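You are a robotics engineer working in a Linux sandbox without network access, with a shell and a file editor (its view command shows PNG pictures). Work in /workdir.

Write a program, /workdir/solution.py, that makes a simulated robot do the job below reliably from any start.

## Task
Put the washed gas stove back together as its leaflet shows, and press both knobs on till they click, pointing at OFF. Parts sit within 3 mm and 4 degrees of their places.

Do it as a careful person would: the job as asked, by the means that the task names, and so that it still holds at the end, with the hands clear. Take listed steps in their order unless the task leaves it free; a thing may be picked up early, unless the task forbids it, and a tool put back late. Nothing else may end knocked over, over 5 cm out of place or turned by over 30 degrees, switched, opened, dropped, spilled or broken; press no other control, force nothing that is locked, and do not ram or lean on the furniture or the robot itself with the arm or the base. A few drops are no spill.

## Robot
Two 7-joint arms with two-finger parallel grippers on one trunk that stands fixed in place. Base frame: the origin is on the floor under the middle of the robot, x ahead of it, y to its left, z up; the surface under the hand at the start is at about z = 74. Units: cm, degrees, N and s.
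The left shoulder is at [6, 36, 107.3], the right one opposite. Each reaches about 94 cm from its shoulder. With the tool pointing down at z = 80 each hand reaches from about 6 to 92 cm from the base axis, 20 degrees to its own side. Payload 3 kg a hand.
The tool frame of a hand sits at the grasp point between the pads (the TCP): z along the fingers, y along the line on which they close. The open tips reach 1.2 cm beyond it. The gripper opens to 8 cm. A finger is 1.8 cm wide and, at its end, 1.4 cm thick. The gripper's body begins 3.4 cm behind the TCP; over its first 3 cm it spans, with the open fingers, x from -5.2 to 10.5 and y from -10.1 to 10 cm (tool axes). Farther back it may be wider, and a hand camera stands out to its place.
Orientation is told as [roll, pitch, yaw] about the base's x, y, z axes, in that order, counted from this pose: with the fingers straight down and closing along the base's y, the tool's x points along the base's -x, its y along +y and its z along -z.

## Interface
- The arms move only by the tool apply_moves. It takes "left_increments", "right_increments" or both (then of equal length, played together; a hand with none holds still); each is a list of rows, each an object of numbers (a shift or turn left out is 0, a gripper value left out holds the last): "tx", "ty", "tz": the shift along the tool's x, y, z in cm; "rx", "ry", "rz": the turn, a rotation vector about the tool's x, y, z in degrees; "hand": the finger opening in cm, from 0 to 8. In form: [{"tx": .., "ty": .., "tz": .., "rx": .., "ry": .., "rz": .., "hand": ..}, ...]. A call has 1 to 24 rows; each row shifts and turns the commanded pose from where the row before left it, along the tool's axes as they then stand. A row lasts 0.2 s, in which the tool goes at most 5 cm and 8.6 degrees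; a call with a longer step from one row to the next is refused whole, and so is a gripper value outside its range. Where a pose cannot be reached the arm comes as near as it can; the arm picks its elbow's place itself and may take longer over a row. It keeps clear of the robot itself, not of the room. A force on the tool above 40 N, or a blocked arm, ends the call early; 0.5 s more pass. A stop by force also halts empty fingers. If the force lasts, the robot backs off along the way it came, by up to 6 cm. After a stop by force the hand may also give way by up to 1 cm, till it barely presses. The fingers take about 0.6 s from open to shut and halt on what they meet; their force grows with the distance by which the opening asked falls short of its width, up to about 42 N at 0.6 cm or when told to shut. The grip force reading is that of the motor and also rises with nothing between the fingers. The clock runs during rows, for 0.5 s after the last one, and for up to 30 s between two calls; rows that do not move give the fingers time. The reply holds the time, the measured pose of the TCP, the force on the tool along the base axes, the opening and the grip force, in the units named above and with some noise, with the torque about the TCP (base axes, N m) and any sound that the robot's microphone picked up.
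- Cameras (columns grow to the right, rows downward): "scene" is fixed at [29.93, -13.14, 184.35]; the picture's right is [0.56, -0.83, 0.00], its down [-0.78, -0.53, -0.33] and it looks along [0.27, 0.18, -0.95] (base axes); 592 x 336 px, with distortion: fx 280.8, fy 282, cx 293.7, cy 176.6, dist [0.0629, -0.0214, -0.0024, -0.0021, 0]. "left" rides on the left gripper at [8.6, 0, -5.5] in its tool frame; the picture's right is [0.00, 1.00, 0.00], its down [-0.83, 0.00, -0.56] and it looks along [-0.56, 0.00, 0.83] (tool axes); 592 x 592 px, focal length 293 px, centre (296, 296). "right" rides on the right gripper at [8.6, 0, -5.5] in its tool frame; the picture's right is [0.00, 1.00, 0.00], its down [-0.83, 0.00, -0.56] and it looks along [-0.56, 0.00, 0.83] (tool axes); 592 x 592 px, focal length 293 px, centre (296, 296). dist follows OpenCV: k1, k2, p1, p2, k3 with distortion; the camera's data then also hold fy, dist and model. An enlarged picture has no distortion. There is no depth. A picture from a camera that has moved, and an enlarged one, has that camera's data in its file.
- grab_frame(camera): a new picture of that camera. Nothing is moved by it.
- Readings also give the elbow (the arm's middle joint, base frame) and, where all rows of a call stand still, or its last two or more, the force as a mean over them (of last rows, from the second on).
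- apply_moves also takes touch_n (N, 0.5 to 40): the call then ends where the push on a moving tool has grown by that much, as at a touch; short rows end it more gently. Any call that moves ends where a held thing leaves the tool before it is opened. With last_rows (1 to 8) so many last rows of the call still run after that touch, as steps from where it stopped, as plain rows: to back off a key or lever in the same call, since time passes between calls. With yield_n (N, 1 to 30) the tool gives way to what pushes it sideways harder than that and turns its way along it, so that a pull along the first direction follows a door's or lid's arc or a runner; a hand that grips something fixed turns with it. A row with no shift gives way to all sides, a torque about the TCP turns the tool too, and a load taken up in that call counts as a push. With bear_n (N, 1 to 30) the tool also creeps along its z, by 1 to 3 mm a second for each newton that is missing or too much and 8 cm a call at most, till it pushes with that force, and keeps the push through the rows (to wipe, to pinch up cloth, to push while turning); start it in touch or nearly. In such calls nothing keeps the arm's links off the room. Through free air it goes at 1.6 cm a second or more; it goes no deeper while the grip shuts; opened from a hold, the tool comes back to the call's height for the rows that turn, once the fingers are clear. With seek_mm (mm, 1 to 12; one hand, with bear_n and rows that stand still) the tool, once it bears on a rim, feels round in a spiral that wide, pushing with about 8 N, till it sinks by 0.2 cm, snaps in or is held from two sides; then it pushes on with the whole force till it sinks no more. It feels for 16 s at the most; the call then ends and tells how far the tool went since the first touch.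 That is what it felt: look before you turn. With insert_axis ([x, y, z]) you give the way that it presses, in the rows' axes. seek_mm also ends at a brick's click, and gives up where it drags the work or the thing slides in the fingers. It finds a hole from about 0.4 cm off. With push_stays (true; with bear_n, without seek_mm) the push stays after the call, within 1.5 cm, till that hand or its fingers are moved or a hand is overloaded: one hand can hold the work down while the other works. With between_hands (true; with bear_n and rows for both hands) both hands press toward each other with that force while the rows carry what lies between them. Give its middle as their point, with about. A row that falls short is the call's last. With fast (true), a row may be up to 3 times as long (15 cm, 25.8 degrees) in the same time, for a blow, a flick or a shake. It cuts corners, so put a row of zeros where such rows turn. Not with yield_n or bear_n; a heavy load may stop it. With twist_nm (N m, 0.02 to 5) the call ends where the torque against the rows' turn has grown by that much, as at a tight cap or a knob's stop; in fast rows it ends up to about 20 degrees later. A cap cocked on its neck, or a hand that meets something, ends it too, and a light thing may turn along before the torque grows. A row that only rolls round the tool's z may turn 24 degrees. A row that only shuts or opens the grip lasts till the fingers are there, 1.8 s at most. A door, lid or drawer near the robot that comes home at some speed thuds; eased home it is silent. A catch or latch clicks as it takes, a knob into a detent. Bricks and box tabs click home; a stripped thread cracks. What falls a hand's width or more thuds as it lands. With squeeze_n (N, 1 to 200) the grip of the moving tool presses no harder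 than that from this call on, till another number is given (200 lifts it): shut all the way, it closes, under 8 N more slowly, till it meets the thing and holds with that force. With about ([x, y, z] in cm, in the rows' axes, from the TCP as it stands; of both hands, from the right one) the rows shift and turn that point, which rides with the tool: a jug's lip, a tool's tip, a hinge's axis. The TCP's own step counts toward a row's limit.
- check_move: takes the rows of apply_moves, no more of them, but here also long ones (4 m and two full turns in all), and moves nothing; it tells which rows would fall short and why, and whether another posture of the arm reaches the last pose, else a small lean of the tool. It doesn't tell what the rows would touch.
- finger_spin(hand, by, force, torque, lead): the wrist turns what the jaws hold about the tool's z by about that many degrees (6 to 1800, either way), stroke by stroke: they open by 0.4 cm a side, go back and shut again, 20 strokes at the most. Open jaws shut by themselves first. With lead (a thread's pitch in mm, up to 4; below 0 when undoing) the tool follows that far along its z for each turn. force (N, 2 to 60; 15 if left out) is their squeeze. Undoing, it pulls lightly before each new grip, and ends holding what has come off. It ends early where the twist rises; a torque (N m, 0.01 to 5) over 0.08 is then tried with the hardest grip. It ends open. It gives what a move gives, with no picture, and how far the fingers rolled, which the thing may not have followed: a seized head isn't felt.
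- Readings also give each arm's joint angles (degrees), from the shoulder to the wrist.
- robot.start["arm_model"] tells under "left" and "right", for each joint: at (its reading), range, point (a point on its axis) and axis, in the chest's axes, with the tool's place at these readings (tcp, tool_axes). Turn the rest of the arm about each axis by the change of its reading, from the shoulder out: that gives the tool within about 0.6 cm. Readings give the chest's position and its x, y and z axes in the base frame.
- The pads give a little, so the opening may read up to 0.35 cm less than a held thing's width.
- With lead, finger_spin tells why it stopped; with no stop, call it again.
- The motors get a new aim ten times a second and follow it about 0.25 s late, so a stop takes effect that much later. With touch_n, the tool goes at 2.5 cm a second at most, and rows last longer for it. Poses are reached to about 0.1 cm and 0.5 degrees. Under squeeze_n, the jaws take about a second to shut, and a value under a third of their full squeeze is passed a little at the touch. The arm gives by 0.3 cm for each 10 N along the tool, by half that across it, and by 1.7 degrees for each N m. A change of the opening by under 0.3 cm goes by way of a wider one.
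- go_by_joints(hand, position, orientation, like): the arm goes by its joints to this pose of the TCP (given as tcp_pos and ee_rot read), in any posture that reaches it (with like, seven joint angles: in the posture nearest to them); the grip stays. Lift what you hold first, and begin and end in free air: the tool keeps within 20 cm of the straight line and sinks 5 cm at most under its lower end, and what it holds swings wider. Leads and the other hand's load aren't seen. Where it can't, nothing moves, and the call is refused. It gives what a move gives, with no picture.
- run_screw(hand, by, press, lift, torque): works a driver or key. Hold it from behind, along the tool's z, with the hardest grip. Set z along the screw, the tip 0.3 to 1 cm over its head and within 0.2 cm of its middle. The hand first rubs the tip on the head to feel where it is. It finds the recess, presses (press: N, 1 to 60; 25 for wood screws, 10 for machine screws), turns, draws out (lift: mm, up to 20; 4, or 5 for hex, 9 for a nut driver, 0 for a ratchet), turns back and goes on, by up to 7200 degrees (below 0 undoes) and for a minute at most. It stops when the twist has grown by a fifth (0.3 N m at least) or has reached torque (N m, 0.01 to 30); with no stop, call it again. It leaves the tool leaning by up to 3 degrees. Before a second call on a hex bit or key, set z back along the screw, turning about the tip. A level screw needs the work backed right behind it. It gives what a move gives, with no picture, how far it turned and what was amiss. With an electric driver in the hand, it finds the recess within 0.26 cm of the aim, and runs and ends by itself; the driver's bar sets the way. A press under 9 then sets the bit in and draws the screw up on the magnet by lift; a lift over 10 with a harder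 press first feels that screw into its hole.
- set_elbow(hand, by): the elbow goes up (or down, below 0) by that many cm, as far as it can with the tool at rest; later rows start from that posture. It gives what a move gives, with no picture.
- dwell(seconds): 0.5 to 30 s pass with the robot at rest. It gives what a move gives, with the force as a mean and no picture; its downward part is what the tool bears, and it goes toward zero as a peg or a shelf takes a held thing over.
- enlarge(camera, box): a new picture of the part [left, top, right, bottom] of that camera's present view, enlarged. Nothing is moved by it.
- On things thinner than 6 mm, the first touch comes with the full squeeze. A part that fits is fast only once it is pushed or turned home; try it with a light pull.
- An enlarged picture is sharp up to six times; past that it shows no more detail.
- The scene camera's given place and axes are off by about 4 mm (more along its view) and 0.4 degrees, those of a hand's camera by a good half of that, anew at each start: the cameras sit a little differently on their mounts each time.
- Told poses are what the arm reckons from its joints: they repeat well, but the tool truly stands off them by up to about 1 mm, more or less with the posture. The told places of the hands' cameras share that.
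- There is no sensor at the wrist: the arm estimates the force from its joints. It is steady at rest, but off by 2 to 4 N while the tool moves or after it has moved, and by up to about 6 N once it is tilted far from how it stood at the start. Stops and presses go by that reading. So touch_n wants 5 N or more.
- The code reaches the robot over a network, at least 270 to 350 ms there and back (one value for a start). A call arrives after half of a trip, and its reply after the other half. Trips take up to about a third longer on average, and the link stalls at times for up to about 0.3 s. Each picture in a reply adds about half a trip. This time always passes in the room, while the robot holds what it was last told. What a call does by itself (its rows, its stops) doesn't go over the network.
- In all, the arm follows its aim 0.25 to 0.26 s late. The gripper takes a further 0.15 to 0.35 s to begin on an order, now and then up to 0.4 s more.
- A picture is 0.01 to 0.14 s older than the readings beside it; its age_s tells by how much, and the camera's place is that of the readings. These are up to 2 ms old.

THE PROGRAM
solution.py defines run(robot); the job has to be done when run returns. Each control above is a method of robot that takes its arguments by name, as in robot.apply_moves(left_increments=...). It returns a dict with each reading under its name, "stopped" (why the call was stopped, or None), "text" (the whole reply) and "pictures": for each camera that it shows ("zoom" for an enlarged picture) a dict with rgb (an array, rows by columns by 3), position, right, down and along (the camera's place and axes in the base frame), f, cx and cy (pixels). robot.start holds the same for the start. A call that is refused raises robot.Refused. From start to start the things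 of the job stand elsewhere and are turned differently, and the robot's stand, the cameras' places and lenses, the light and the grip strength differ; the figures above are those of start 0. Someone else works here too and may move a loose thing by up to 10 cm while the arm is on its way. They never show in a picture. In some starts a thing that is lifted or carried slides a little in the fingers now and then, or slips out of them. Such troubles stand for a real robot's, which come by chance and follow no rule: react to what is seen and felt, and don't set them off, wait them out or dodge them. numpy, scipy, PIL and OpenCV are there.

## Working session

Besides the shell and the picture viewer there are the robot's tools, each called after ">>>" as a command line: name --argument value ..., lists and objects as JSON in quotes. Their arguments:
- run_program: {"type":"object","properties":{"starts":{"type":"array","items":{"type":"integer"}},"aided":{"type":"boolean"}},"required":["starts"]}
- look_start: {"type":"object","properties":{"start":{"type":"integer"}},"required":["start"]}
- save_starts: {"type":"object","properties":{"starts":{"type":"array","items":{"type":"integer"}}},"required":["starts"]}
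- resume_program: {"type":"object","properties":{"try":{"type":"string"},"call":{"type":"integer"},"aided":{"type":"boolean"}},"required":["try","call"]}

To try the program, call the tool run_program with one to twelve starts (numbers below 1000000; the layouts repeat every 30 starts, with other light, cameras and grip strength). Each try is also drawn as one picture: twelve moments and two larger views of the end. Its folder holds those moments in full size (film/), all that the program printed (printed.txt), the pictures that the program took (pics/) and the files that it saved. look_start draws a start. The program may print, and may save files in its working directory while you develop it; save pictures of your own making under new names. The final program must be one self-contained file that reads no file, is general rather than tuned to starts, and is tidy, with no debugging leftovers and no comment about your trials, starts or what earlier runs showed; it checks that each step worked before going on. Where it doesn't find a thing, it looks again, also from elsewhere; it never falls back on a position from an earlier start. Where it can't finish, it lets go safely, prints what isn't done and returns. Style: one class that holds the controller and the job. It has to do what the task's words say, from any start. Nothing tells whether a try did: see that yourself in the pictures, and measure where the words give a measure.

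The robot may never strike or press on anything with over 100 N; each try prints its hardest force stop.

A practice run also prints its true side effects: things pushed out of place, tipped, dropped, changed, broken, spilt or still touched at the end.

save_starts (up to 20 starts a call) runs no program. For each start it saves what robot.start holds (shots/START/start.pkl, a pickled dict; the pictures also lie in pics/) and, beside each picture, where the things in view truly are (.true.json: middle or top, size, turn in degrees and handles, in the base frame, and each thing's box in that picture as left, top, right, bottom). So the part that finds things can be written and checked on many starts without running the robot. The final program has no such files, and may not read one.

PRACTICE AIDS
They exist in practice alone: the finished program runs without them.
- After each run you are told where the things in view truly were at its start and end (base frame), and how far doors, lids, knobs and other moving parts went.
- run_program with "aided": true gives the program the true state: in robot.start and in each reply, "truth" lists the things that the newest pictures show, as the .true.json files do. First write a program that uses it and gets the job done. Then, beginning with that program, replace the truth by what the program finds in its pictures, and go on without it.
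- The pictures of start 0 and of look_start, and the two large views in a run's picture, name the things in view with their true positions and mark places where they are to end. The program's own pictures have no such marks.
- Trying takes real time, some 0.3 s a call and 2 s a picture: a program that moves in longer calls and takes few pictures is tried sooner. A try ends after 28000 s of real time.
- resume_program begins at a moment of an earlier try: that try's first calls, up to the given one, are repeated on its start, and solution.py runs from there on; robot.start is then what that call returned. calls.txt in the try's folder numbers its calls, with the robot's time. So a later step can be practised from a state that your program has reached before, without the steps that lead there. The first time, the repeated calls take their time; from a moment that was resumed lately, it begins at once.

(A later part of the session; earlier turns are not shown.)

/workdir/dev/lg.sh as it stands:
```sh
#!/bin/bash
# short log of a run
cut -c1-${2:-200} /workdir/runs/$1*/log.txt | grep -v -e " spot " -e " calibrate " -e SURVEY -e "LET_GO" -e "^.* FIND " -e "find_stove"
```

```bash
cd /workdir && dev/lg.sh 008_start0 170 | grep -v -e spot_fallen -e "stove at hover" | head -230
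```

```text
[10 21s] FIND_STOVE => True  cpu 4
[23 60s] CALIBRATE right => True (65.37 11.07 73.84 h0.0 l0.0) mount [-0.09 -0.04 -0.03] [ 0.07 -0.14  0.14] cpu 15
[37 135s] CALIBRATE left => True (65.24 10.92 73.81 h-0.0 l0.0) mount [ 0.18  0.19 -0.16] [-0.18 -0.14  0.01] cpu 47
[41 163s] LOOK_FOR drip ring [53.63 36.25 73.72] => (53.62 36.22 73.82 h0.0 l0.0)  cpu 2
[41 163s] PLAN drip ring (53.62 36.22 73.82 h0.0 l0.0) => [left (3.38 3.38 1.95 h-45.0 l0.0)]  cpu 0
[43 171s]    fit 19 pick drip ring [18] (53.62 36.22 73.82 h0.0 l0.0) -> (53.58 36.26 73.84 h0.0 l0.0) q0.62 TRUE [53.7, 36.3, 75.0] h1 l0 foot 74.0
[47 181s] PICK left drip ring => (0.04 -4.84 2.11 h-44.8 l0.2) tool (56.92 39.64 79.29 h-44.8 l0.3) w 0.31 J [-6, 24, 1, 134, -2, 22, -47] cpu 0
[49 187s]    fit 20 in_hand drip ring [19] (65.28 10.96 83.46 h-15.0 l0.2) -> (65.26 10.91 83.47 h-14.9 l0.5) q0.64 TRUE [65.3, 11.0, 84.6] h-14 l0 foot 83.6
[49 187s] LINE_UP left drip ring => [(0.02 -4.88 2.09 h-44.8 l0.5) [0.0 (65.24 10.92 80.01 h-15.0 l0.0) 0.0]] tool (69.48 13.35 85.57 h-59.8 l0.1) w 0.31 J [11, 37, 9, 98
[51 195s]   ! apply_moves stopped in row 16 (left hand): the force on the tool changed by as much as was asked; the commanded pose now l heard None [] [69.53, 13.26, 82.1
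[51 195s] LOWER left drip ring => True tool (69.53 13.26 82.16 h-59.8 l0.4) w 0.31 J [12, 41, 9, 97, -9, 43, -35] cpu 0
[53 199s] PUT left drip ring => [65.29 10.83 80.08]  cpu 0
[57 207s]    fit 21 inspect drip ring [20, 21] (65.24 10.92 80.01 h-0.0 l0.0) -> (65.39 10.87 80.07 h-0.0 l0.6) q0.59 TRUE [65.5, 10.9, 81.2] h-14 l0 foot 80.2
[57 207s] CHECK left drip ring => (0.15 -0.05 6.25 h-0.0 l0.6)  cpu 1
[57 207s] FIT_PART drip ring (0.00 0.00 6.20 h0.0 l0.0) => True  cpu 18
[61 223s] LOOK_FOR burner base [76.21 34.88 73.81] => (76.21 34.92 73.80 h0.0 l0.0)  cpu 2
[61 223s] PLAN burner base (76.21 34.92 73.80 h0.0 l0.0) => [left (-2.93 2.93 2.30 h45.0 l0.0)]  cpu 0
[63 229s]    fit 26 pick burner base [24] (76.21 34.92 73.80 h0.0 l0.0) -> (76.16 34.87 73.82 h0.0 l0.0) q0.69 TRUE [76.2, 35.0, 75.1] h-169 l0 foot 74.0
[67 240s] PICK left burner base => None tool (73.25 37.77 79.57 h45.0 l0.4) w 0.00 J [6, 44, -8, 97, 9, 40, 38] cpu 0
[71 248s] LOOK_FOR burner base [76.21 34.92 73.8 ] => (76.13 34.78 73.80 h-0.0 l0.0)  cpu 2
[71 248s] PLAN burner base (76.13 34.78 73.80 h-0.0 l0.0) => [left (2.93 2.93 2.30 h-45.0 l0.0)]  cpu 0
[73 254s]    fit 28 pick burner base [27] (76.13 34.78 73.80 h-0.0 l0.0) -> (76.13 34.77 73.82 h-0.0 l0.0) q0.67 TRUE [76.2, 34.8, 75.1] h-170 l0 foot 74.0
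[77 265s] PICK left burner base => (-0.04 -4.17 2.28 h-44.9 l0.1) tool (79.04 37.76 79.60 h-44.9 l0.1) w 0.47 J [-5, 53, 5, 79, -5, 48, -44] cpu 0
[79 270s]    fit 29 in_hand burner base [28] (65.27 10.89 83.83 h-14.7 l0.3) -> (65.19 10.87 83.83 h-15.0 l0.3) q0.72 TRUE [65.3, 11.0, 85.1] h175 l0 foot 84.0
[79 270s] LINE_UP left burner base => [(-0.02 -4.25 2.29 h-44.9 l0.1) [0.0 (65.24 10.92 80.41 h-15.0 l0.0) 0.0]] tool (68.86 13.03 86.10 h-59.6 l0.3) w 0.47 J [10, 36, 12
[81 278s]   ! apply_moves stopped in row 14 (left hand): the force on the tool changed by as much as was asked; the commanded pose now l heard None [] [68.94, 13.07, 83.0
[81 278s] LOWER left burner base => True tool (68.94 13.07 83.00 h-60.2 l0.3) w 0.47 J [10, 40, 11, 98, -11, 43, -34] cpu 0
[83 283s] PUT left burner base => [65.26 10.95 80.7 ]  cpu 1
[87 290s]    fit 30 inspect burner base [29, 30] (65.24 10.92 80.41 h-0.0 l0.0) -> (65.28 10.95 80.44 h-0.0 l0.0) q0.78 TRUE [65.4, 11.0, 81.7] h174 l0 foot 80.6
[87 290s] CHECK left burner base => (0.04 0.03 6.62 h0.0 l0.0)  cpu 1
[87 290s] FIT_PART burner base (0.00 0.00 6.60 h0.0 l0.0) => True  cpu 12
[91 305s] LOOK_FOR flame ring [81.35 47.97 73.81] => (81.28 47.96 73.83 h-0.0 l0.0)  cpu 1
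[91 305s] PLAN flame ring (81.28 47.96 73.83 h-0.0 l0.0) => [left (-2.69 -2.69 2.00 h-45.0 l0.0)]  cpu 0
[93 311s]    fit 33 pick flame ring [33] (81.28 47.96 73.83 h-0.0 l0.0) -> (81.26 47.99 73.85 h-0.0 l0.0) q0.83 TRUE [81.3, 48.1, 74.9] h-173 l0 foot 74.0
[97 322s] PICK left flame ring => (-0.05 3.75 1.98 h-44.9 l0.2) tool (78.55 45.30 79.28 h-44.9 l0.1) w 1.58 J [-11, 54, 5, 79, -6, 48, -49] cpu 0
[99 328s]    fit 34 in_hand flame ring [34] (65.32 10.92 85.66 h-29.9 l0.2) -> (65.33 10.96 85.64 h-29.6 l0.3) q0.80 TRUE [65.4, 11.0, 86.7] h158 l0 foot 85.8
[99 328s] LINE_UP left flame ring => [(-0.01 3.77 2.00 h-44.9 l0.4) [0.1 (65.24 10.92 82.11 h-30.0 l0.0) 0.1]] tool (61.68 9.98 87.63 h-74.8 l0.2) w 1.58 J [8, 27, 17, 11
[101 335s] LOWER left flame ring => True tool (61.57 9.95 84.27 h-75.2 l0.3) w 1.58 J [9, 31, 16, 113, -14, 38, -41] cpu 0
[103 339s] PUT left flame ring => [65.23 10.91 82.28]  cpu 1
[107 347s]    fit 35 inspect flame ring [35, 36] (65.24 10.92 82.11 h-0.0 l0.0) -> (65.17 10.89 82.14 h-0.0 l0.1) q0.87 TRUE [65.3, 11.0, 83.2] h157 l0 foot 82.3
[107 347s] CHECK left flame ring => (-0.07 -0.03 8.32 h-0.0 l0.1)  cpu 1
[107 347s] FIT_PART flame ring (0.00 0.00 8.30 h0.0 l0.0) => True  cpu 9
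[112 369s] LOOK_FOR ring cover [ 76.99 -12.42  73.87] => (76.93 -12.37 73.90 h0.0 l0.0)  cpu 2
[112 369s] PLAN ring cover (76.93 -12.37 73.90 h0.0 l0.0) => [right (-3.46 0.93 1.40 h75.0 l0.0)]  cpu 0
[114 376s]    fit 46 pick ring cover [39] (76.93 -12.37 73.90 h0.0 l0.0) -> (76.92 -12.41 73.88 h0.0 l0.0) q0.81 TRUE [76.9, -12.5, 74.5] h-158 l0 foot 74.0
[118 387s] PICK right ring cover => None tool (73.48 -11.53 78.82 h75.1 l0.1) w 0.00 J [21, 51, -2, 83, 2, 45, -56] cpu 0
[122 394s] LOOK_FOR ring cover [ 76.93 -12.37  73.9 ] => (76.73 -12.39 73.89 h-0.0 l0.0)  cpu 2
[122 394s] PLAN ring cover (76.73 -12.39 73.89 h-0.0 l0.0) => [right (-3.46 -0.93 1.40 h105.0 l0.0)]  cpu 0
[124 403s]    fit 48 pick ring cover [42] (76.73 -12.39 73.89 h-0.0 l0.0) -> (76.75 -12.44 73.91 h-0.0 l0.0) q0.80 TRUE [76.7, -12.5, 74.5] h-157 l0 foot 74.0
[128 413s] PICK right ring cover => (0.01 -3.66 1.44 h105.2 l0.1) tool (73.19 -13.40 78.77 h105.2 l0.1) w 2.39 J [17, 50, 2, 86, -2, 44, -86] cpu 0
[130 418s]    fit 49 in_hand ring cover [43] (65.49 10.98 87.02 h-15.2 l0.1) -> (65.47 11.04 87.05 h-14.8 l0.3) q0.75 TRUE [65.4, 11.0, 87.7] h-172 l0 foot 87.1
[130 418s] LINE_UP right ring cover => [(-0.05 -3.65 1.41 h105.2 l0.2) [0.0 (65.37 11.07 83.44 h-15.0 l0.0) 0.0]] tool (61.82 10.98 88.45 h90.0 l0.2) w 2.39 J [38, 44, 2,
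[132 426s]   ! apply_moves stopped in row 15 (right hand): the force on the tool changed by as much as was asked; the commanded pose now  heard None [] [61.8, 11.07, 84.9
[132 426s] LOWER right ring cover => True tool (61.80 11.07 84.94 h90.1 l0.2) w 2.39 J [38, 47, 2, 80, -2, 52, -49] cpu 0
[134 430s] PUT right ring cover => [65.45 11.12 83.53]  cpu 1
[138 438s]    fit 50 inspect ring cover [44, 45] (65.37 11.07 83.44 h0.0 l0.0) -> (65.40 11.13 83.54 h0.0 l0.2) q0.82 TRUE [65.4, 11.1, 84.1] h-172 l0 foot 83.6
[138 438s] CHECK right ring cover => (0.03 0.06 9.70 h-0.0 l0.2)  cpu 1
[138 438s] FIT_PART ring cover (0.00 0.00 9.60 h0.0 l0.0) => True  cpu 13
[142 450s] LOOK_FOR crown [ 84.38 -26.1   73.84] => (84.33 -26.04 73.84 h-0.0 l0.0)  cpu 1
[142 450s] PLAN crown (84.33 -26.04 73.84 h-0.0 l0.0) => [right (0.00 0.00 3.69 h15.0 l8.0)]  cpu 2
[144 458s]    fit 56 pick crown [48] (84.33 -26.04 73.84 h-0.0 l0.0) -> (84.32 -26.02 73.83 h-0.0 l0.0) q0.83 TRUE [84.2, -26.1, 75.7] h163 l0 foot 74.0
[148 469s] PICK right crown => (0.56 0.02 3.65 h14.9 l8.1) tool (84.40 -26.01 80.97 h14.9 l8.1) w 4.00 J [14, 60, -10, 66, 14, 47, -14] cpu 0
[151 477s]    fit 57 in_hand crown [49] (65.34 11.11 84.73 h60.1 l0.3) -> (65.43 11.00 84.81 h60.3 l0.5) q0.85 TRUE [65.4, 11.0, 86.6] h-137 l0 foot 84.9
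[151 477s] LINE_UP right crown => [(0.63 -0.09 3.56 h14.9 l8.3) [1.1 (65.37 11.07 81.24 h60.0 l0.0) 1.1]] tool (65.39 11.15 88.42 h75.0 l7.9) w 4.00 J [35, 46, 3, 78, 4, 
[153 484s] LOWER right crown => True tool (65.27 11.18 86.05 h75.0 l8.3) w 4.00 J [35, 48, 3, 79, 4, 46, -40] cpu 0
[155 488s] PUT right crown => [65.34 11.05 82.44]  cpu 1
[159 495s]    fit 58 inspect crown [50, 51] (65.37 11.07 81.24 h0.0 l0.0) -> (65.31 11.08 81.33 h0.0 l0.3) q0.81 TRUE [65.3, 11.0, 83.1] h-137 l0 foot 81.4
[159 495s] CHECK right crown => (-0.06 0.01 7.49 h-0.0 l0.3)  cpu 1
[159 495s] FIT_PART crown (0.00 0.00 7.40 h0.0 l0.0) => True  cpu 8
[163 508s] LOOK_FOR crown cover [ 73.62 -23.36  73.85] => (73.51 -23.37 73.85 h-0.0 l0.0)  cpu 1
[163 508s] PLAN crown cover (73.51 -23.37 73.85 h-0.0 l0.0) => [right (0.00 0.00 1.65 h60.0 l0.0)]  cpu 0
[165 515s]    fit 77 pick crown cover [54] (73.51 -23.37 73.85 h-0.0 l0.0) -> (73.50 -23.37 73.86 h-0.0 l0.0) q0.73 TRUE [73.4, -23.4, 74.7] h137 l0 foot 74.0
[169 526s] PICK right crown cover => (-0.03 -0.06 1.71 h59.8 l0.3) tool (73.42 -23.38 78.97 h59.8 l0.3) w 4.28 J [15, 46, -5, 93, 6, 42, -52] cpu 0
[171 531s]    fit 78 in_hand crown cover [55] (65.31 11.08 87.47 h29.9 l0.4) -> (65.36 10.94 87.51 h29.8 l0.5) q0.78 TRUE [65.3, 11.0, 88.3] h167 l0 foot 87.6
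[171 531s] LINE_UP right crown cover => [(0.12 -0.11 1.67 h59.8 l0.3) [0.3 (65.37 11.07 83.94 h30.0 l0.0) 0.3]] tool (65.24 11.06 89.18 h89.7 l0.4) w 4.28 J [36, 50, 4, 7
[173 538s] LOWER right crown cover => True tool (65.32 11.16 85.96 h89.7 l0.6) w 4.28 J [36, 53, 4, 69, -4, 59, -50] cpu 0
[175 542s] PUT right crown cover => [65.42 11.04 84.29]  cpu 1
[179 550s]    fit 79 inspect crown cover [56, 57] (65.37 11.07 83.94 h0.0 l0.0) -> (65.39 11.14 84.01 h0.0 l0.2) q0.83 TRUE [65.3, 11.1, 84.8] h167 l0 foot 84.1
[179 550s] CHECK right crown cover => (0.02 0.07 10.17 h0.0 l0.2)  cpu 1
[179 550s] FIT_PART crown cover (0.00 0.00 10.10 h0.0 l0.0) => True  cpu 7
[183 589s] LOOK_FOR pan support [ 50.37 -22.75  73.75] => (50.44 -22.78 73.83 h84.0 l0.0)  cpu 7
[183 589s] PLAN pan support (50.44 -22.78 73.83 h84.0 l0.0) => [left (-3.68 3.68 4.80 h135.0 l0.0)]  cpu 0
[187 611s]    fit 83 pick pan support [60] (50.44 -22.78 73.83 h84.0 l0.0) -> (50.31 -22.94 73.76 h83.9 l0.0) q0.63 TRUE [50.3, -22.9, 76.6] h174 l0 foot 74.0
[191 622s] PICK left pan support => (5.17 -0.06 4.81 h135.0 l0.2) tool (46.32 -26.20 81.98 h-141.2 l0.1) w 0.59 J [42, 55, 20, 76, -21, 53, -74] cpu 1
[192 625s]   ! apply_moves stopped in row 11 (left hand): the held thing left the tool; the commanded pose is now the measured one heard None [] [51.13, -18.94, 91.63] [-
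[192 625s]   travel failed left (68.94 7.29 89.61 h-45.0 l0.2) (51.13 -18.94 91.63 h-120.4 l0.4) [35.7, 39.7, 19.1, 85.8, -15.0, 56.9, -61.4] 0.0002912855977810181
[192 625s] LINE_UP left pan support => [(5.17 -0.06 4.81 h135.0 l0.2) None] tool (51.13 -18.94 91.63 h-120.4 l0.4) w 0.00 J [36, 40, 19, 86, -15, 57, -61] cpu 0
[194 629s] PUT left pan support => [ 53.73 -14.44  86.85]  cpu 0
[200 644s] LOOK_FOR pan support [ 53.73 -14.44  86.85] => (50.45 -22.98 73.79 h83.9 l0.0)  cpu 6
[200 644s] PLAN pan support (50.45 -22.98 73.79 h83.9 l0.0) => [left (-3.68 3.68 4.80 h135.0 l0.0)]  cpu 0
[204 666s]    fit 86 pick pan support [63] (50.45 -22.98 73.79 h83.9 l0.0) -> (50.31 -23.09 73.75 h84.0 l0.0) q0.64 TRUE [50.4, -23.0, 76.6] h174 l0 foot 74.0
[208 676s] PICK left pan support => (5.17 -0.09 4.80 h135.0 l0.2) tool (46.28 -26.35 82.02 h-141.0 l0.4) w 0.59 J [42, 55, 21, 75, -21, 53, -74] cpu 1
[211 684s]    fit 87 in_hand pan support [64] (65.32 10.94 84.83 h179.7 l0.3) -> (65.25 11.07 84.94 h179.6 l0.4) q0.58 TRUE [65.4, 11.0, 87.7] h-90 l0 foot 85.0
[211 684s] LINE_UP left pan support => [(5.31 -0.05 4.69 h135.1 l0.2) [0.0 (65.24 10.92 81.31 h180.0 l0.0) 0.0]] tool (69.01 7.29 89.61 h-45.3 l0.4) w 0.59 J [23, 36, 1, 
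[213 694s]   ! apply_moves stopped in row 16 (left hand): the force on the tool changed by as much as was asked; the commanded pose now l heard None [] [69.03, 7.2, 86.07
[213 694s] LOWER left pan support => True tool (69.03 7.20 86.07 h-44.8 l0.3) w 0.59 J [23, 40, 1, 93, -2, 48, -19] cpu 0
[215 698s] PUT left pan support => [65.24 10.93 81.38]  cpu 1
[219 706s]    fit 88 inspect pan support [65, 66] (65.24 10.92 81.31 h-0.0 l0.0) -> (65.31 10.77 81.18 h0.2 l0.5) q0.69 TRUE [65.4, 10.9, 84.1] h-90 l0 foot 81.5
[219 706s] CHECK left pan support => (0.07 -0.15 7.36 h0.3 l0.5)  cpu 1
[219 706s] FIT_PART pan support (0.00 0.00 7.50 h0.0 l0.0) => True  cpu 44
[223 723s] LOOK_FOR knob [68.93 48.99 73.82] => (68.89 49.05 73.81 h-8.8 l0.0)  cpu 2
[223 723s] PLAN knob (68.89 49.05 73.81 h-8.8 l0.0) => [left (0.00 0.00 1.90 h-45.0 l0.0)]  cpu 0
[225 731s]    fit 99 pick knob [69] (68.89 49.05 73.81 h-8.8 l0.0) -> (68.89 49.00 73.82 h-9.1 l0.0) q0.66 TRUE [68.9, 49.1, 75.1] h-9 l0 foot 74.0
[229 742s] PICK left knob => (0.04 0.06 1.93 h-45.0 l0.1) tool (68.90 48.96 79.13 h-54.1 l0.1) w 3.01 J [-10, 40, -2, 105, 2, 36, -67] cpu 0
[231 747s]    fit 100 in_hand knob [70] (53.92 21.61 85.08 h-0.0 l0.2) -> (54.18 21.10 85.16 h8.5 l2.7) q0.69 TRUE [54.3, 21.2, 86.4] h14 l1 foot 85.2
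[233 750s]    fit 101 in_hand knob [71] (53.97 21.42 84.96 h-0.0 l0.2) -> (54.02 21.41 84.93 h1.3 l1.1) q0.72 TRUE [54.1, 21.5, 86.2] h5 l2 foot 85.0
[233 750s] LINE_UP left knob => [(-0.55 -0.07 1.89 h-54.8 l1.5) [0.0 (54.00 21.52 81.51 h-0.0 l0.0) 0.0]] tool (53.72 21.82 86.83 h-53.5 l2.5) w 3.01 J [14, 12, 2, 138, -
[235 758s]   ! apply_moves stopped in row 14 (left hand): the force on the tool changed by as much as was asked; the commanded pose now l heard snap [] [53.75, 21.97, 83.
[236 760s] LOWER left knob => True tool (53.75 21.97 83.46 h-55.1 l1.0) w 3.01 J [13, 17, 3, 138, -4, 26, -35] cpu 0
[238 765s] PUT left knob => [54.01 21.51 81.56]  cpu 1
[242 773s]    fit 102 inspect knob [72, 73] (54.00 21.52 81.51 h-0.0 l0.0) -> (54.02 21.52 81.51 h3.2 l0.6) q0.77 TRUE [54.1, 21.6, 82.8] h3 l0 foot 81.7
[242 773s] CHECK left knob => (-11.23 10.60 7.70 h3.2 l0.6)  cpu 1
[242 773s] FIT_PART knob (-11.25 10.60 7.70 h0.0 l0.0) => True  cpu 10
[248 800s] LOOK_FOR knob [68.93 48.99 73.82] => None  cpu 18
[258 861s]    fit 122 inspect knob [80, 81] (102.34 -0.90 75.42 h145.3 l73.8) -> (102.63 -0.61 75.38 h142.8 l72.0) q0.22 TRUE [54.1, 21.6, 82.8] h3 l0 foot 81.7
[258 861s]    fit 123 inspect knob [80, 81] (101.57 1.55 76.46 h-81.4 l123.7) -> (101.56 1.72 76.15 h-84.4 l124.9) q0.20 TRUE [54.1, 21.6, 82.8] h3 l0 foot 81.7
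[258 861s]    fit 124 inspect knob [80, 81] (101.68 1.34 76.23 h-88.6 l119.9) -> (101.56 1.39 75.88 h-88.9 l120.1) q0.21 TRUE [54.1, 21.6, 82.8] h3 l0 foot 81.7
[258 861s]    fit 125 inspect knob [80, 81] (101.37 -0.25 74.65 h41.8 l33.8) -> (101.04 -0.43 74.22 h43.0 l36.8) q0.20 TRUE [54.1, 21.6, 82.8] h3 l0 foot 81.7
[258 861s]    fit 126 inspect knob [80, 81] (101.55 1.57 76.48 h43.8 l124.5) -> (101.47 1.75 76.19 h43.5 l125.9) q0.20 TRUE [54.1, 21.6, 82.8] h3 l0 foot 81.7
[258 861s]    fit 127 inspect knob [80, 81] (101.70 1.36 76.10 h-86.8 l130.6) -> (101.65 1.29 76.19 h-76.4 l131.7) q0.18 TRUE [54.1, 21.6, 82.8] h3 l0 foot 81.7
[258 861s]    fit 128 inspect knob [80, 81] (100.80 0.93 76.49 h-35.7 l139.5) -> (100.74 0.62 76.49 h-32.8 l138.6) q0.20 TRUE [54.1, 21.6, 82.8] h3 l0 foot 81.7
[258 861s]    fit 129 inspect knob [80, 81] (101.37 1.77 76.55 h97.6 l138.8) -> (101.33 1.78 76.70 h97.4 l142.0) q0.25 TRUE [54.1, 21.6, 82.8] h3 l0 foot 81.7
[258 861s] LOOK_FOR knob [101.25   5.13  73.81] => None  cpu 18
[272 913s]    fit 154 inspect knob [87, 88] (91.88 14.62 76.80 h34.6 l144.5) -> (92.27 14.70 77.04 h26.0 l143.6) q0.33 TRUE [54.1, 21.6, 82.8] h3 l0 foot 81.7
[272 913s]    fit 155 inspect knob [87, 88] (93.92 14.37 73.80 h-32.7 l0.0) -> (94.03 14.52 73.93 h-33.2 l3.3) q0.22 TRUE [54.1, 21.6, 82.8] h3 l0 foot 81.7
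[272 913s]    fit 156 inspect knob [87, 88] (91.92 13.88 76.68 h90.0 l141.1) -> (91.95 13.82 76.67 h95.9 l141.1) q0.37 TRUE [54.1, 21.6, 82.8] h3 l0 foot 81.7
[272 913s]    fit 157 inspect knob [87, 88] (92.09 14.17 76.42 h-47.5 l141.7) -> (92.26 14.27 76.76 h-48.8 l142.1) q0.35 TRUE [54.1, 21.6, 82.8] h3 l0 foot 81.7
[272 913s]    fit 158 inspect knob [87, 88] (92.00 13.75 76.75 h-0.5 l127.3) -> (91.99 13.68 77.23 h12.2 l127.8) q0.35 TRUE [54.1, 21.6, 82.8] h3 l0 foot 81.7
[272 913s]    fit 159 inspect knob [87, 88] (92.10 13.77 76.66 h42.3 l143.2) -> (91.86 13.52 76.86 h51.4 l142.0) q0.35 TRUE [54.1, 21.6, 82.8] h3 l0 foot 81.7
[272 913s]    fit 160 inspect knob [87, 88] (93.94 14.66 75.29 h-3.2 l73.8) -> (93.62 14.20 75.21 h-4.0 l73.5) q0.34 TRUE [54.1, 21.6, 82.8] h3 l0 foot 81.7
[272 913s]    fit 161 inspect knob [87, 88] (93.97 14.73 75.38 h-146.5 l79.9) -> (93.96 14.85 75.59 h-149.8 l78.9) q0.29 TRUE [54.1, 21.6, 82.8] h3 l0 foot 81.7
[272 913s]    fit 162 inspect knob [87, 88] (92.04 13.85 76.35 h108.8 l129.3) -> (91.79 13.72 76.40 h108.8 l130.4) q0.37 TRUE [54.1, 21.6, 82.8] h3 l0 foot 81.7
[272 913s]    fit 163 inspect knob [87, 88] (95.06 14.56 75.70 h139.3 l90.6) -> (95.02 14.27 75.88 h144.1 l87.3) q0.23 TRUE [54.1, 21.6, 82.8] h3 l0 foot 81.7
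[272 913s]    fit 164 inspect knob [87, 88] (92.09 13.67 76.47 h143.6 l112.5) -> (92.00 13.57 76.18 h144.7 l115.5) q0.37 TRUE [54.1, 21.6, 82.8] h3 l0 foot 81.7
[272 913s] LOOK_FOR knob [93.76 12.58 73.8 ] => None  cpu 16
[285 967s]    fit 177 inspect knob [92, 93] (107.40 -5.14 76.30 h128.4 l127.0) -> (107.35 -5.00 76.29 h128.5 l131.9) q0.10 TRUE [54.1, 21.6, 82.8] h3 l0 foot 81.7
[285 967s]    fit 178 inspect knob [92, 93] (107.28 -3.33 76.43 h178.5 l126.9) -> (107.24 -3.14 76.46 h178.3 l128.0) q0.06 TRUE [54.1, 21.6, 82.8] h3 l0 foot 81.7
[285 967s]    fit 179 inspect knob [92, 93] (104.94 -5.19 75.13 h-129.3 l46.8) -> (104.90 -5.19 75.08 h-129.1 l36.5) q0.23 TRUE [54.1, 21.6, 82.8] h3 l0 foot 81.7
[285 967s]    fit 180 inspect knob [92, 93] (104.91 -5.23 75.16 h101.2 l47.2) -> (104.98 -4.71 75.02 h100.7 l36.5) q0.22 TRUE [54.1, 21.6, 82.8] h3 l0 foot 81.7
[285 967s] LOOK_FOR knob [102.51  -2.2   73.81] => None  cpu 16
[286 972s]   ! apply_moves  heard None ['right hand out of reach, approached as far as the arm can: row 5 (row 5: the arm is stretched; short by 1.3 cm and 0.0 degrees)']
[286 972s]   travel failed right (65.75 -32.50 109.36 h0.0 l8.0) (90.05 -4.83 104.41 h17.1 l32.0) [24.0, 67.9, -12.1, 26.4, 10.1, 54.3, 2.0] 0.004229592025607428
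[298 1019s]   ! apply_moves  heard None ['left hand out of reach, approached as far as the arm can: row 9 (row 9: the arm is stretched; short by 1.5 cm and 6.0 degrees)']
[298 1019s]   travel failed left (103.67 -7.55 97.88 h-21.3 l8.0) (81.25 7.50 111.86 h-64.7 l20.0) [20.4, 57.1, 16.1, 27.5, -31.6, 87.7, -37.4] inf
[300 1021s]   ! apply_moves  heard None ['left hand out of reach, approached as far as the arm can: row 1 (row 1: the arm is stretched; short by 1.2 cm and 2.0 degrees)']
[301 1021s]    fit 196 inspect knob [99, 100] (107.05 -1.05 75.90 h63.2 l80.2) -> (106.57 -1.80 75.94 h59.9 l84.4) q0.36 TRUE [54.1, 21.6, 82.8] h3 l0 foot 81.7
[301 1021s]    fit 197 inspect knob [99, 100] (105.97 0.75 76.24 h-5.9 l137.7) -> (106.28 0.88 76.44 h-8.0 l139.1) q0.09 TRUE [54.1, 21.6, 82.8] h3 l0 foot 81.7
[301 1021s]    fit 198 inspect knob [99, 100] (108.39 -4.35 75.88 h153.6 l105.0) -> (108.28 -4.81 75.83 h158.6 l100.7) q0.27 TRUE [54.1, 21.6, 82.8] h3 l0 foot 81.7
[301 1021s]    fit 199 inspect knob [99, 100] (107.22 -4.20 75.74 h36.2 l100.5) -> (107.38 -4.50 75.89 h43.9 l100.6) q0.27 TRUE [54.1, 21.6, 82.8] h3 l0 foot 81.7
[301 1021s] LOOK_FOR knob [101.87   1.14  73.85] => None  cpu 14
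[312 1064s]    fit 205 inspect knob [104, 105] (89.84 26.50 77.17 h19.0 l150.2) -> (89.89 26.43 77.44 h39.6 l150.9) q0.39 TRUE [54.1, 21.6, 82.8] h3 l0 foot 81.7
[312 1064s]    fit 206 inspect knob [104, 105] (91.58 26.74 73.82 h124.0 l0.0) -> (91.14 26.80 73.65 h121.3 l2.7) q0.24 TRUE [54.1, 21.6, 82.8] h3 l0 foot 81.7
[312 1064s]    fit 207 inspect knob [104, 105] (90.47 25.69 73.82 h-10.1 l0.0) -> (90.82 25.76 74.03 h-11.1 l3.9) q0.21 TRUE [54.1, 21.6, 82.8] h3 l0 foot 81.7
[312 1064s]    fit 208 inspect knob [104, 105] (90.30 26.17 76.60 h-46.4 l150.6) -> (90.39 26.09 76.67 h-48.1 l147.8) q0.35 TRUE [54.1, 21.6, 82.8] h3 l0 foot 81.7
[312 1064s]    fit 209 inspect knob [104, 105] (91.97 25.17 76.66 h142.3 l124.3) -> (92.10 25.36 76.56 h148.7 l126.0) q0.34 TRUE [54.1, 21.6, 82.8] h3 l0 foot 81.7
[312 1064s]    fit 210 inspect knob [104, 105] (89.93 26.94 75.59 h140.2 l53.7) -> (90.27 27.26 75.56 h141.9 l53.8) q0.36 TRUE [54.1, 21.6, 82.8] h3 l0 foot 81.7
[312 1064s]    fit 211 inspect knob [104, 105] (91.41 25.65 74.24 h43.7 l17.0) -> (91.53 25.40 74.29 h45.5 l19.7) q0.26 TRUE [54.1, 21.6, 82.8] h3 l0 foot 81.7
[312 1064s]    fit 212 inspect knob [104, 105] (90.82 26.05 76.22 h-151.8 l160.4) -> (91.14 25.70 76.28 h-150.7 l155.9) q0.21 TRUE [54.1, 21.6, 82.8] h3 l0 foot 81.7
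[312 1064s]    fit 213 inspect knob [104, 105] (89.36 26.81 75.90 h165.3 l88.3) -> (89.35 27.02 75.83 h166.2 l85.8) q0.29 TRUE [54.1, 21.6, 82.8] h3 l0 foot 81.7
[312 1064s] LOOK_FOR knob [93.3  34.24 73.85] => None  cpu 17
[320 1087s] LOOK_FOR knob [37.18 46.73 73.81] => (37.17 46.74 73.81 h43.7 l0.0)  cpu 2
[320 1087s] PLAN knob (37.17 46.74 73.81 h43.7 l0.0) => [left (0.00 0.00 2.05 h-105.0 l16.0)]  cpu 0
[323 1098s]    fit 216 pick knob [110] (37.17 46.74 73.81 h43.7 l0.0) -> (37.16 46.69 73.82 h43.7 l0.0) q0.71 TRUE [37.2, 46.8, 75.1] h45 l0 foot 74.0
[327 1109s] PICK left knob => (-0.57 0.01 2.05 h-104.8 l15.9) tool (37.20 46.70 79.33 h-61.0 l15.9) w 3.07 J [-14, 8, -6, 161, -49, 20, -33] cpu 0
[330 1118s]    fit 217 in_hand knob [111] (53.99 0.26 84.86 h0.0 l0.1) -> (53.98 0.34 84.83 h-1.2 l3.7) q0.75 TRUE [54.0, 0.4, 86.2] h-5 l2 foot 84.9
[332 1122s]    fit 218 in_hand knob [112] (54.01 0.34 85.01 h-0.3 l0.2) -> (54.04 0.35 85.02 h0.1 l0.8) q0.72 TRUE [54.1, 0.4, 86.3] h-4 l2 foot 85.1
[332 1122s] LINE_UP left knob => [(-0.48 0.00 2.10 h-104.2 l12.4) [0.0 (53.99 0.32 81.51 h-0.0 l0.0) 0.0]] tool (54.07 0.36 87.17 h-104.0 l12.5) w 3.04 J [19, 29, 22, 111
[334 1130s]   ! apply_moves stopped in row 16 (left hand): the force on the tool changed by as much as was asked; the commanded pose now l heard snap [] [54.07, 0.3, 83.7
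[335 1132s] LOWER left knob => True tool (54.08 0.31 83.73 h-104.0 l12.5) w 3.04 J [20, 33, 20, 110, -29, 49, -45] cpu 0
[337 1137s] PUT left knob => [54.04  0.3  81.58]  cpu 1
[341 1145s]    fit 219 inspect knob [113, 114] (53.99 0.32 81.51 h-0.0 l0.0) -> (54.00 0.34 81.56 h-4.0 l0.9) q0.80 TRUE [54.1, 0.4, 82.8] h-4 l0 foot 81.7
[341 1145s] CHECK left knob => None  cpu 1
[351 1182s]    fit 244 inspect knob [118, 119] (54.00 0.33 81.56 h-2.0 l2.0) -> (54.01 0.33 81.58 h-3.7 l1.4) q0.80 TRUE [54.1, 0.4, 82.8] h-4 l0 foot 81.7
[351 1182s]    fit 245 inspect knob [118, 119] (54.00 0.33 81.56 h-1.7 l2.0) -> (54.01 0.33 81.59 h-3.7 l1.4) q0.80 TRUE [54.1, 0.4, 82.8] h-4 l0 foot 81.7
[351 1182s]    fit 246 inspect knob [118, 119] (54.01 0.33 81.56 h-1.3 l1.8) -> (54.00 0.33 81.59 h-3.7 l1.3) q0.81 TRUE [54.1, 0.4, 82.8] h-4 l0 foot 81.7
[351 1182s]    fit 247 inspect knob [118, 119] (54.02 0.34 81.56 h-0.4 l2.2) -> (54.00 0.33 81.59 h-3.7 l1.3) q0.80 TRUE [54.1, 0.4, 82.8] h-4 l0 foot 81.7
[351 1182s] LOOK_FOR knob [54.04  0.3  81.58] => (54.00 0.33 81.59 h-3.7 l1.3)  cpu 16
[351 1182s] PLAN knob (54.00 0.33 81.59 h-3.7 l1.3) => [right (0.00 0.00 1.90 h90.0 l0.0)]  cpu 0
[354 1195s]    fit 248 pick knob [120] (54.00 0.33 81.59 h-3.7 l1.3) -> (54.16 0.44 81.59 h-4.1 l1.3) q0.77 TRUE [54.1, 0.4, 82.8] h-4 l0 foot 81.7
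[358 1207s]   ! apply_moves  heard pop [] [54.07, 0.39, 87.01] [-0.6, -0.1, -1.6] w 3.04
[358 1207s] PICK right knob => (-0.02 -0.07 1.98 h89.9 l0.2) tool (54.07 0.39 87.01 h85.7 l1.6) w 3.04 J [47, 25, -10, 117, 5, 37, -52] cpu 0
[360 1210s]    fit 249 in_hand knob [121] (54.15 0.48 85.03 h0.1 l0.1) -> (54.14 0.43 85.08 h-2.3 l0.4) q0.73 TRUE [54.1, 0.5, 86.3] h0 l1 foot 85.1
[362 1214s]    fit 250 in_hand knob [122] (54.12 0.47 85.05 h0.0 l0.2) -> (54.15 0.51 85.03 h-1.9 l0.7) q0.72 TRUE [54.1, 0.5, 86.3] h3 l1 foot 85.1
[362 1214s] LINE_UP right knob => [(-0.00 -0.09 1.95 h94.2 l0.9) [0.64 (54.13 0.46 81.54 h0.0 l0.0) 0.0]] tool (54.06 0.49 86.98 h92.3 l0.4) w 3.04 J [45, 26, -8, 116, 6,
[364 1223s]   ! apply_moves stopped in row 15 (right hand): the force on the tool changed by as much as was asked; the commanded pose now  heard snap [] [54.06, 0.43, 83.
[365 1226s] LOWER right knob => True tool (54.06 0.43 83.56 h94.5 l0.4) w 3.01 J [44, 30, -6, 115, 6, 36, -61] cpu 0
[367 1230s] PUT right knob => [54.14  0.44 81.61]  cpu 2
[371 1238s]    fit 251 inspect knob [123, 124] (54.13 0.46 81.54 h0.0 l0.0) -> (54.11 0.45 81.67 h4.3 l1.5) q0.74 TRUE [54.1, 0.4, 82.8] h5 l0 foot 81.7
[371 1238s] CHECK right knob => None  cpu 1
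[382 1283s]    fit 276 inspect knob [128, 129] (53.99 0.36 81.58 h6.7 l1.4) -> (53.99 0.34 81.54 h4.7 l1.1) q0.81 TRUE [54.1, 0.4, 82.8] h5 l0 foot 81.7
[382 1283s]    fit 277 inspect knob [128, 129] (53.98 0.36 81.58 h6.7 l1.5) -> (53.99 0.34 81.54 h4.6 l1.1) q0.81 TRUE [54.1, 0.4, 82.8] h5 l0 foot 81.7
[382 1283s]    fit 278 inspect knob [128, 129] (53.99 0.36 81.59 h6.6 l1.4) -> (53.99 0.34 81.54 h4.6 l1.1) q0.81 TRUE [54.1, 0.4, 82.8] h5 l0 foot 81.7
[382 1283s]    fit 279 inspect knob [128, 129] (53.96 0.37 81.58 h7.4 l2.7) -> (53.99 0.34 81.54 h4.7 l1.1) q0.81 TRUE [54.1, 0.4, 82.8] h5 l0 foot 81.7
[382 1283s] LOOK_FOR knob [54.14  0.44 81.61] => (53.99 0.34 81.54 h4.6 l1.1)  cpu 17
[382 1283s] PLAN knob (53.99 0.34 81.54 h4.6 l1.1) => [right (0.00 0.00 1.90 h75.0 l0.0)]  cpu 0
[385 1296s]    fit 280 pick knob [130] (53.99 0.34 81.54 h4.6 l1.1) -> (54.16 0.48 81.55 h4.3 l1.1) q0.77 TRUE [54.1, 0.4, 82.8] h5 l0 foot 81.7
[389 1307s]   ! apply_moves  heard pop [] [54.11, 0.52, 86.87] [-0.8, -0.6, -2.0] w 3.1
[389 1307s] PICK right knob => (-0.02 -0.09 1.89 h74.8 l0.1) tool (54.11 0.52 86.87 h79.1 l1.5) w 3.10 J [57, 27, -20, 116, 13, 38, -50] cpu 0
[391 1310s]    fit 281 in_hand knob [131] (54.11 0.44 85.08 h0.3 l0.4) -> (54.10 0.42 85.14 h-2.1 l0.5) q0.71 TRUE [54.0, 0.4, 86.4] h1 l1 foot 85.2
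[393 1314s]    fit 282 in_hand knob [132] (54.20 0.46 85.01 h-0.2 l0.3) -> (54.20 0.41 85.00 h-1.7 l0.4) q0.71 TRUE [54.1, 0.4, 86.3] h3 l2 foot 85.0
[393 1314s] LINE_UP right knob => [(0.04 -0.09 1.85 h78.7 l1.1) [0.0 (54.13 0.46 81.54 h0.0 l0.0) 0.0]] tool (54.14 0.47 86.85 h77.0 l0.7) w 3.10 J [56, 27, -20, 115, 15,
[395 1321s]   ! apply_moves stopped in row 14 (right hand): the force on the tool changed by as much as was asked; the commanded pose now  heard snap [] [54.08, 0.49, 83.
[396 1324s] LOWER right knob => True tool (54.08 0.49 83.44 h78.9 l1.0) w 3.10 J [54, 31, -17, 114, 16, 37, -52] cpu 0
[398 1328s] PUT right knob => [54.13  0.44 81.59]  cpu 1
[402 1335s]    fit 283 inspect knob [133, 134] (54.13 0.46 81.54 h0.0 l0.0) -> (54.14 0.47 81.62 h4.0 l1.5) q0.78 TRUE [54.1, 0.4, 82.8] h4 l0 foot 81.7
[402 1335s] CHECK right knob => None  cpu 1
[413 1383s]    fit 308 inspect knob [138, 139] (53.97 0.39 81.58 h6.0 l1.8) -> (54.00 0.35 81.56 h4.2 l1.4) q0.77 TRUE [54.1, 0.4, 82.8] h4 l0 foot 81.7
[413 1383s]    fit 309 inspect knob [138, 139] (53.98 0.40 81.58 h6.3 l1.8) -> (54.00 0.35 81.56 h4.2 l1.5) q0.77 TRUE [54.1, 0.4, 82.8] h4 l0 foot 81.7
[413 1383s]    fit 310 inspect knob [138, 139] (53.98 0.40 81.59 h6.1 l1.6) -> (54.00 0.35 81.56 h4.3 l1.5) q0.78 TRUE [54.1, 0.4, 82.8] h4 l0 foot 81.7
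[413 1383s]    fit 311 inspect knob [138, 139] (53.98 0.31 81.65 h-12.9 l6.7) -> (54.00 0.32 81.54 h-13.3 l4.4) q0.59 TRUE [54.1, 0.4, 82.8] h4 l0 foot 81.7
[413 1383s] LOOK_FOR knob [54.13  0.44 81.59] => (54.00 0.35 81.56 h4.3 l1.5)  cpu 18
[413 1383s] PLAN knob (54.00 0.35 81.56 h4.3 l1.5) => [right (0.00 0.00 1.90 h75.0 l0.0)]  cpu 0
[416 1397s]    fit 312 pick knob [140] (54.00 0.35 81.56 h4.3 l1.5) -> (54.16 0.48 81.56 h3.7 l1.5) q0.75 TRUE [54.1, 0.4, 82.8] h4 l0 foot 81.7
[420 1407s]   ! apply_moves  heard pop [] [54.19, 0.49, 86.93] [-2.7, -1.2, 0.1] w 3.1
[420 1407s] PICK right knob => (0.01 -0.08 1.94 h75.1 l0.3) tool (54.19 0.49 86.93 h78.7 l1.3) w 3.10 J [68, 30, -32, 116, 22, 40, -56] cpu 0
[422 1411s]    fit 313 in_hand knob [141] (54.07 0.44 85.10 h0.1 l0.3) -> (54.06 0.42 85.13 h-2.8 l1.1) q0.74 TRUE [54.0, 0.4, 86.4] h1 l1 foot 85.2
[424 1414s]    fit 314 in_hand knob [142] (54.13 0.50 85.02 h-0.1 l0.2) -> (54.15 0.42 85.08 h-1.2 l0.3) q0.74 TRUE [54.1, 0.4, 86.3] h3 l2 foot 85.1
[424 1414s] LINE_UP right knob => [(0.10 -0.11 1.85 h79.1 l1.6) [0.0 (54.13 0.46 81.54 h0.0 l0.0) 0.0]] tool (54.11 0.55 86.93 h77.9 l1.4) w 3.10 J [66, 30, -31, 114, 23,
[426 1423s]   ! apply_moves stopped in row 14 (right hand): the force on the tool changed by as much as was asked; the commanded pose now  heard snap [] [54.1, 0.52, 83.5
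[427 1425s] LOWER right knob => True tool (54.10 0.52 83.50 h79.5 l1.4) w 3.10 J [64, 33, -28, 113, 25, 40, -59] cpu 0
[429 1431s] PUT right knob => [54.15  0.4  81.65]  cpu 2
[433 1438s]    fit 315 inspect knob [143, 144] (54.13 0.46 81.54 h0.0 l0.0) -> (54.11 0.46 81.63 h4.4 l1.4) q0.79 TRUE [54.1, 0.4, 82.8] h5 l0 foot 81.7
[433 1438s] CHECK right knob => None  cpu 1
[444 1487s]    fit 340 inspect knob [148, 149] (53.97 0.40 81.62 h7.1 l1.7) -> (53.96 0.36 81.60 h4.6 l1.1) q0.82 TRUE [54.1, 0.4, 82.8] h5 l0 foot 81.7
[444 1487s]    fit 341 inspect knob [148, 149] (53.97 0.40 81.61 h7.4 l1.8) -> (53.96 0.36 81.61 h4.6 l1.2) q0.81 TRUE [54.1, 0.4, 82.8] h5 l0 foot 81.7
[444 1487s]    fit 342 inspect knob [148, 149] (53.97 0.40 81.62 h6.7 l1.5) -> (53.97 0.36 81.60 h4.6 l1.2) q0.81 TRUE [54.1, 0.4, 82.8] h5 l0 foot 81.7
[444 1487s] LOOK_FOR knob [54.15  0.4  81.65] => (53.96 0.36 81.60 h4.6 l1.1)  cpu 19
[444 1487s] PLAN knob (53.96 0.36 81.60 h4.6 l1.1) => [right (0.00 0.00 1.90 h75.0 l0.0)]  cpu 0
[447 1499s]    fit 343 pick knob [150] (53.96 0.36 81.60 h4.6 l1.1) -> (54.13 0.46 81.60 h4.1 l1.1) q0.75 TRUE [54.1, 0.4, 82.8] h5 l0 foot 81.7
[451 1510s]   ! apply_moves  heard pop [] [54.09, 0.38, 86.94] [-1.1, -0.2, -1.9] w 3.1
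```

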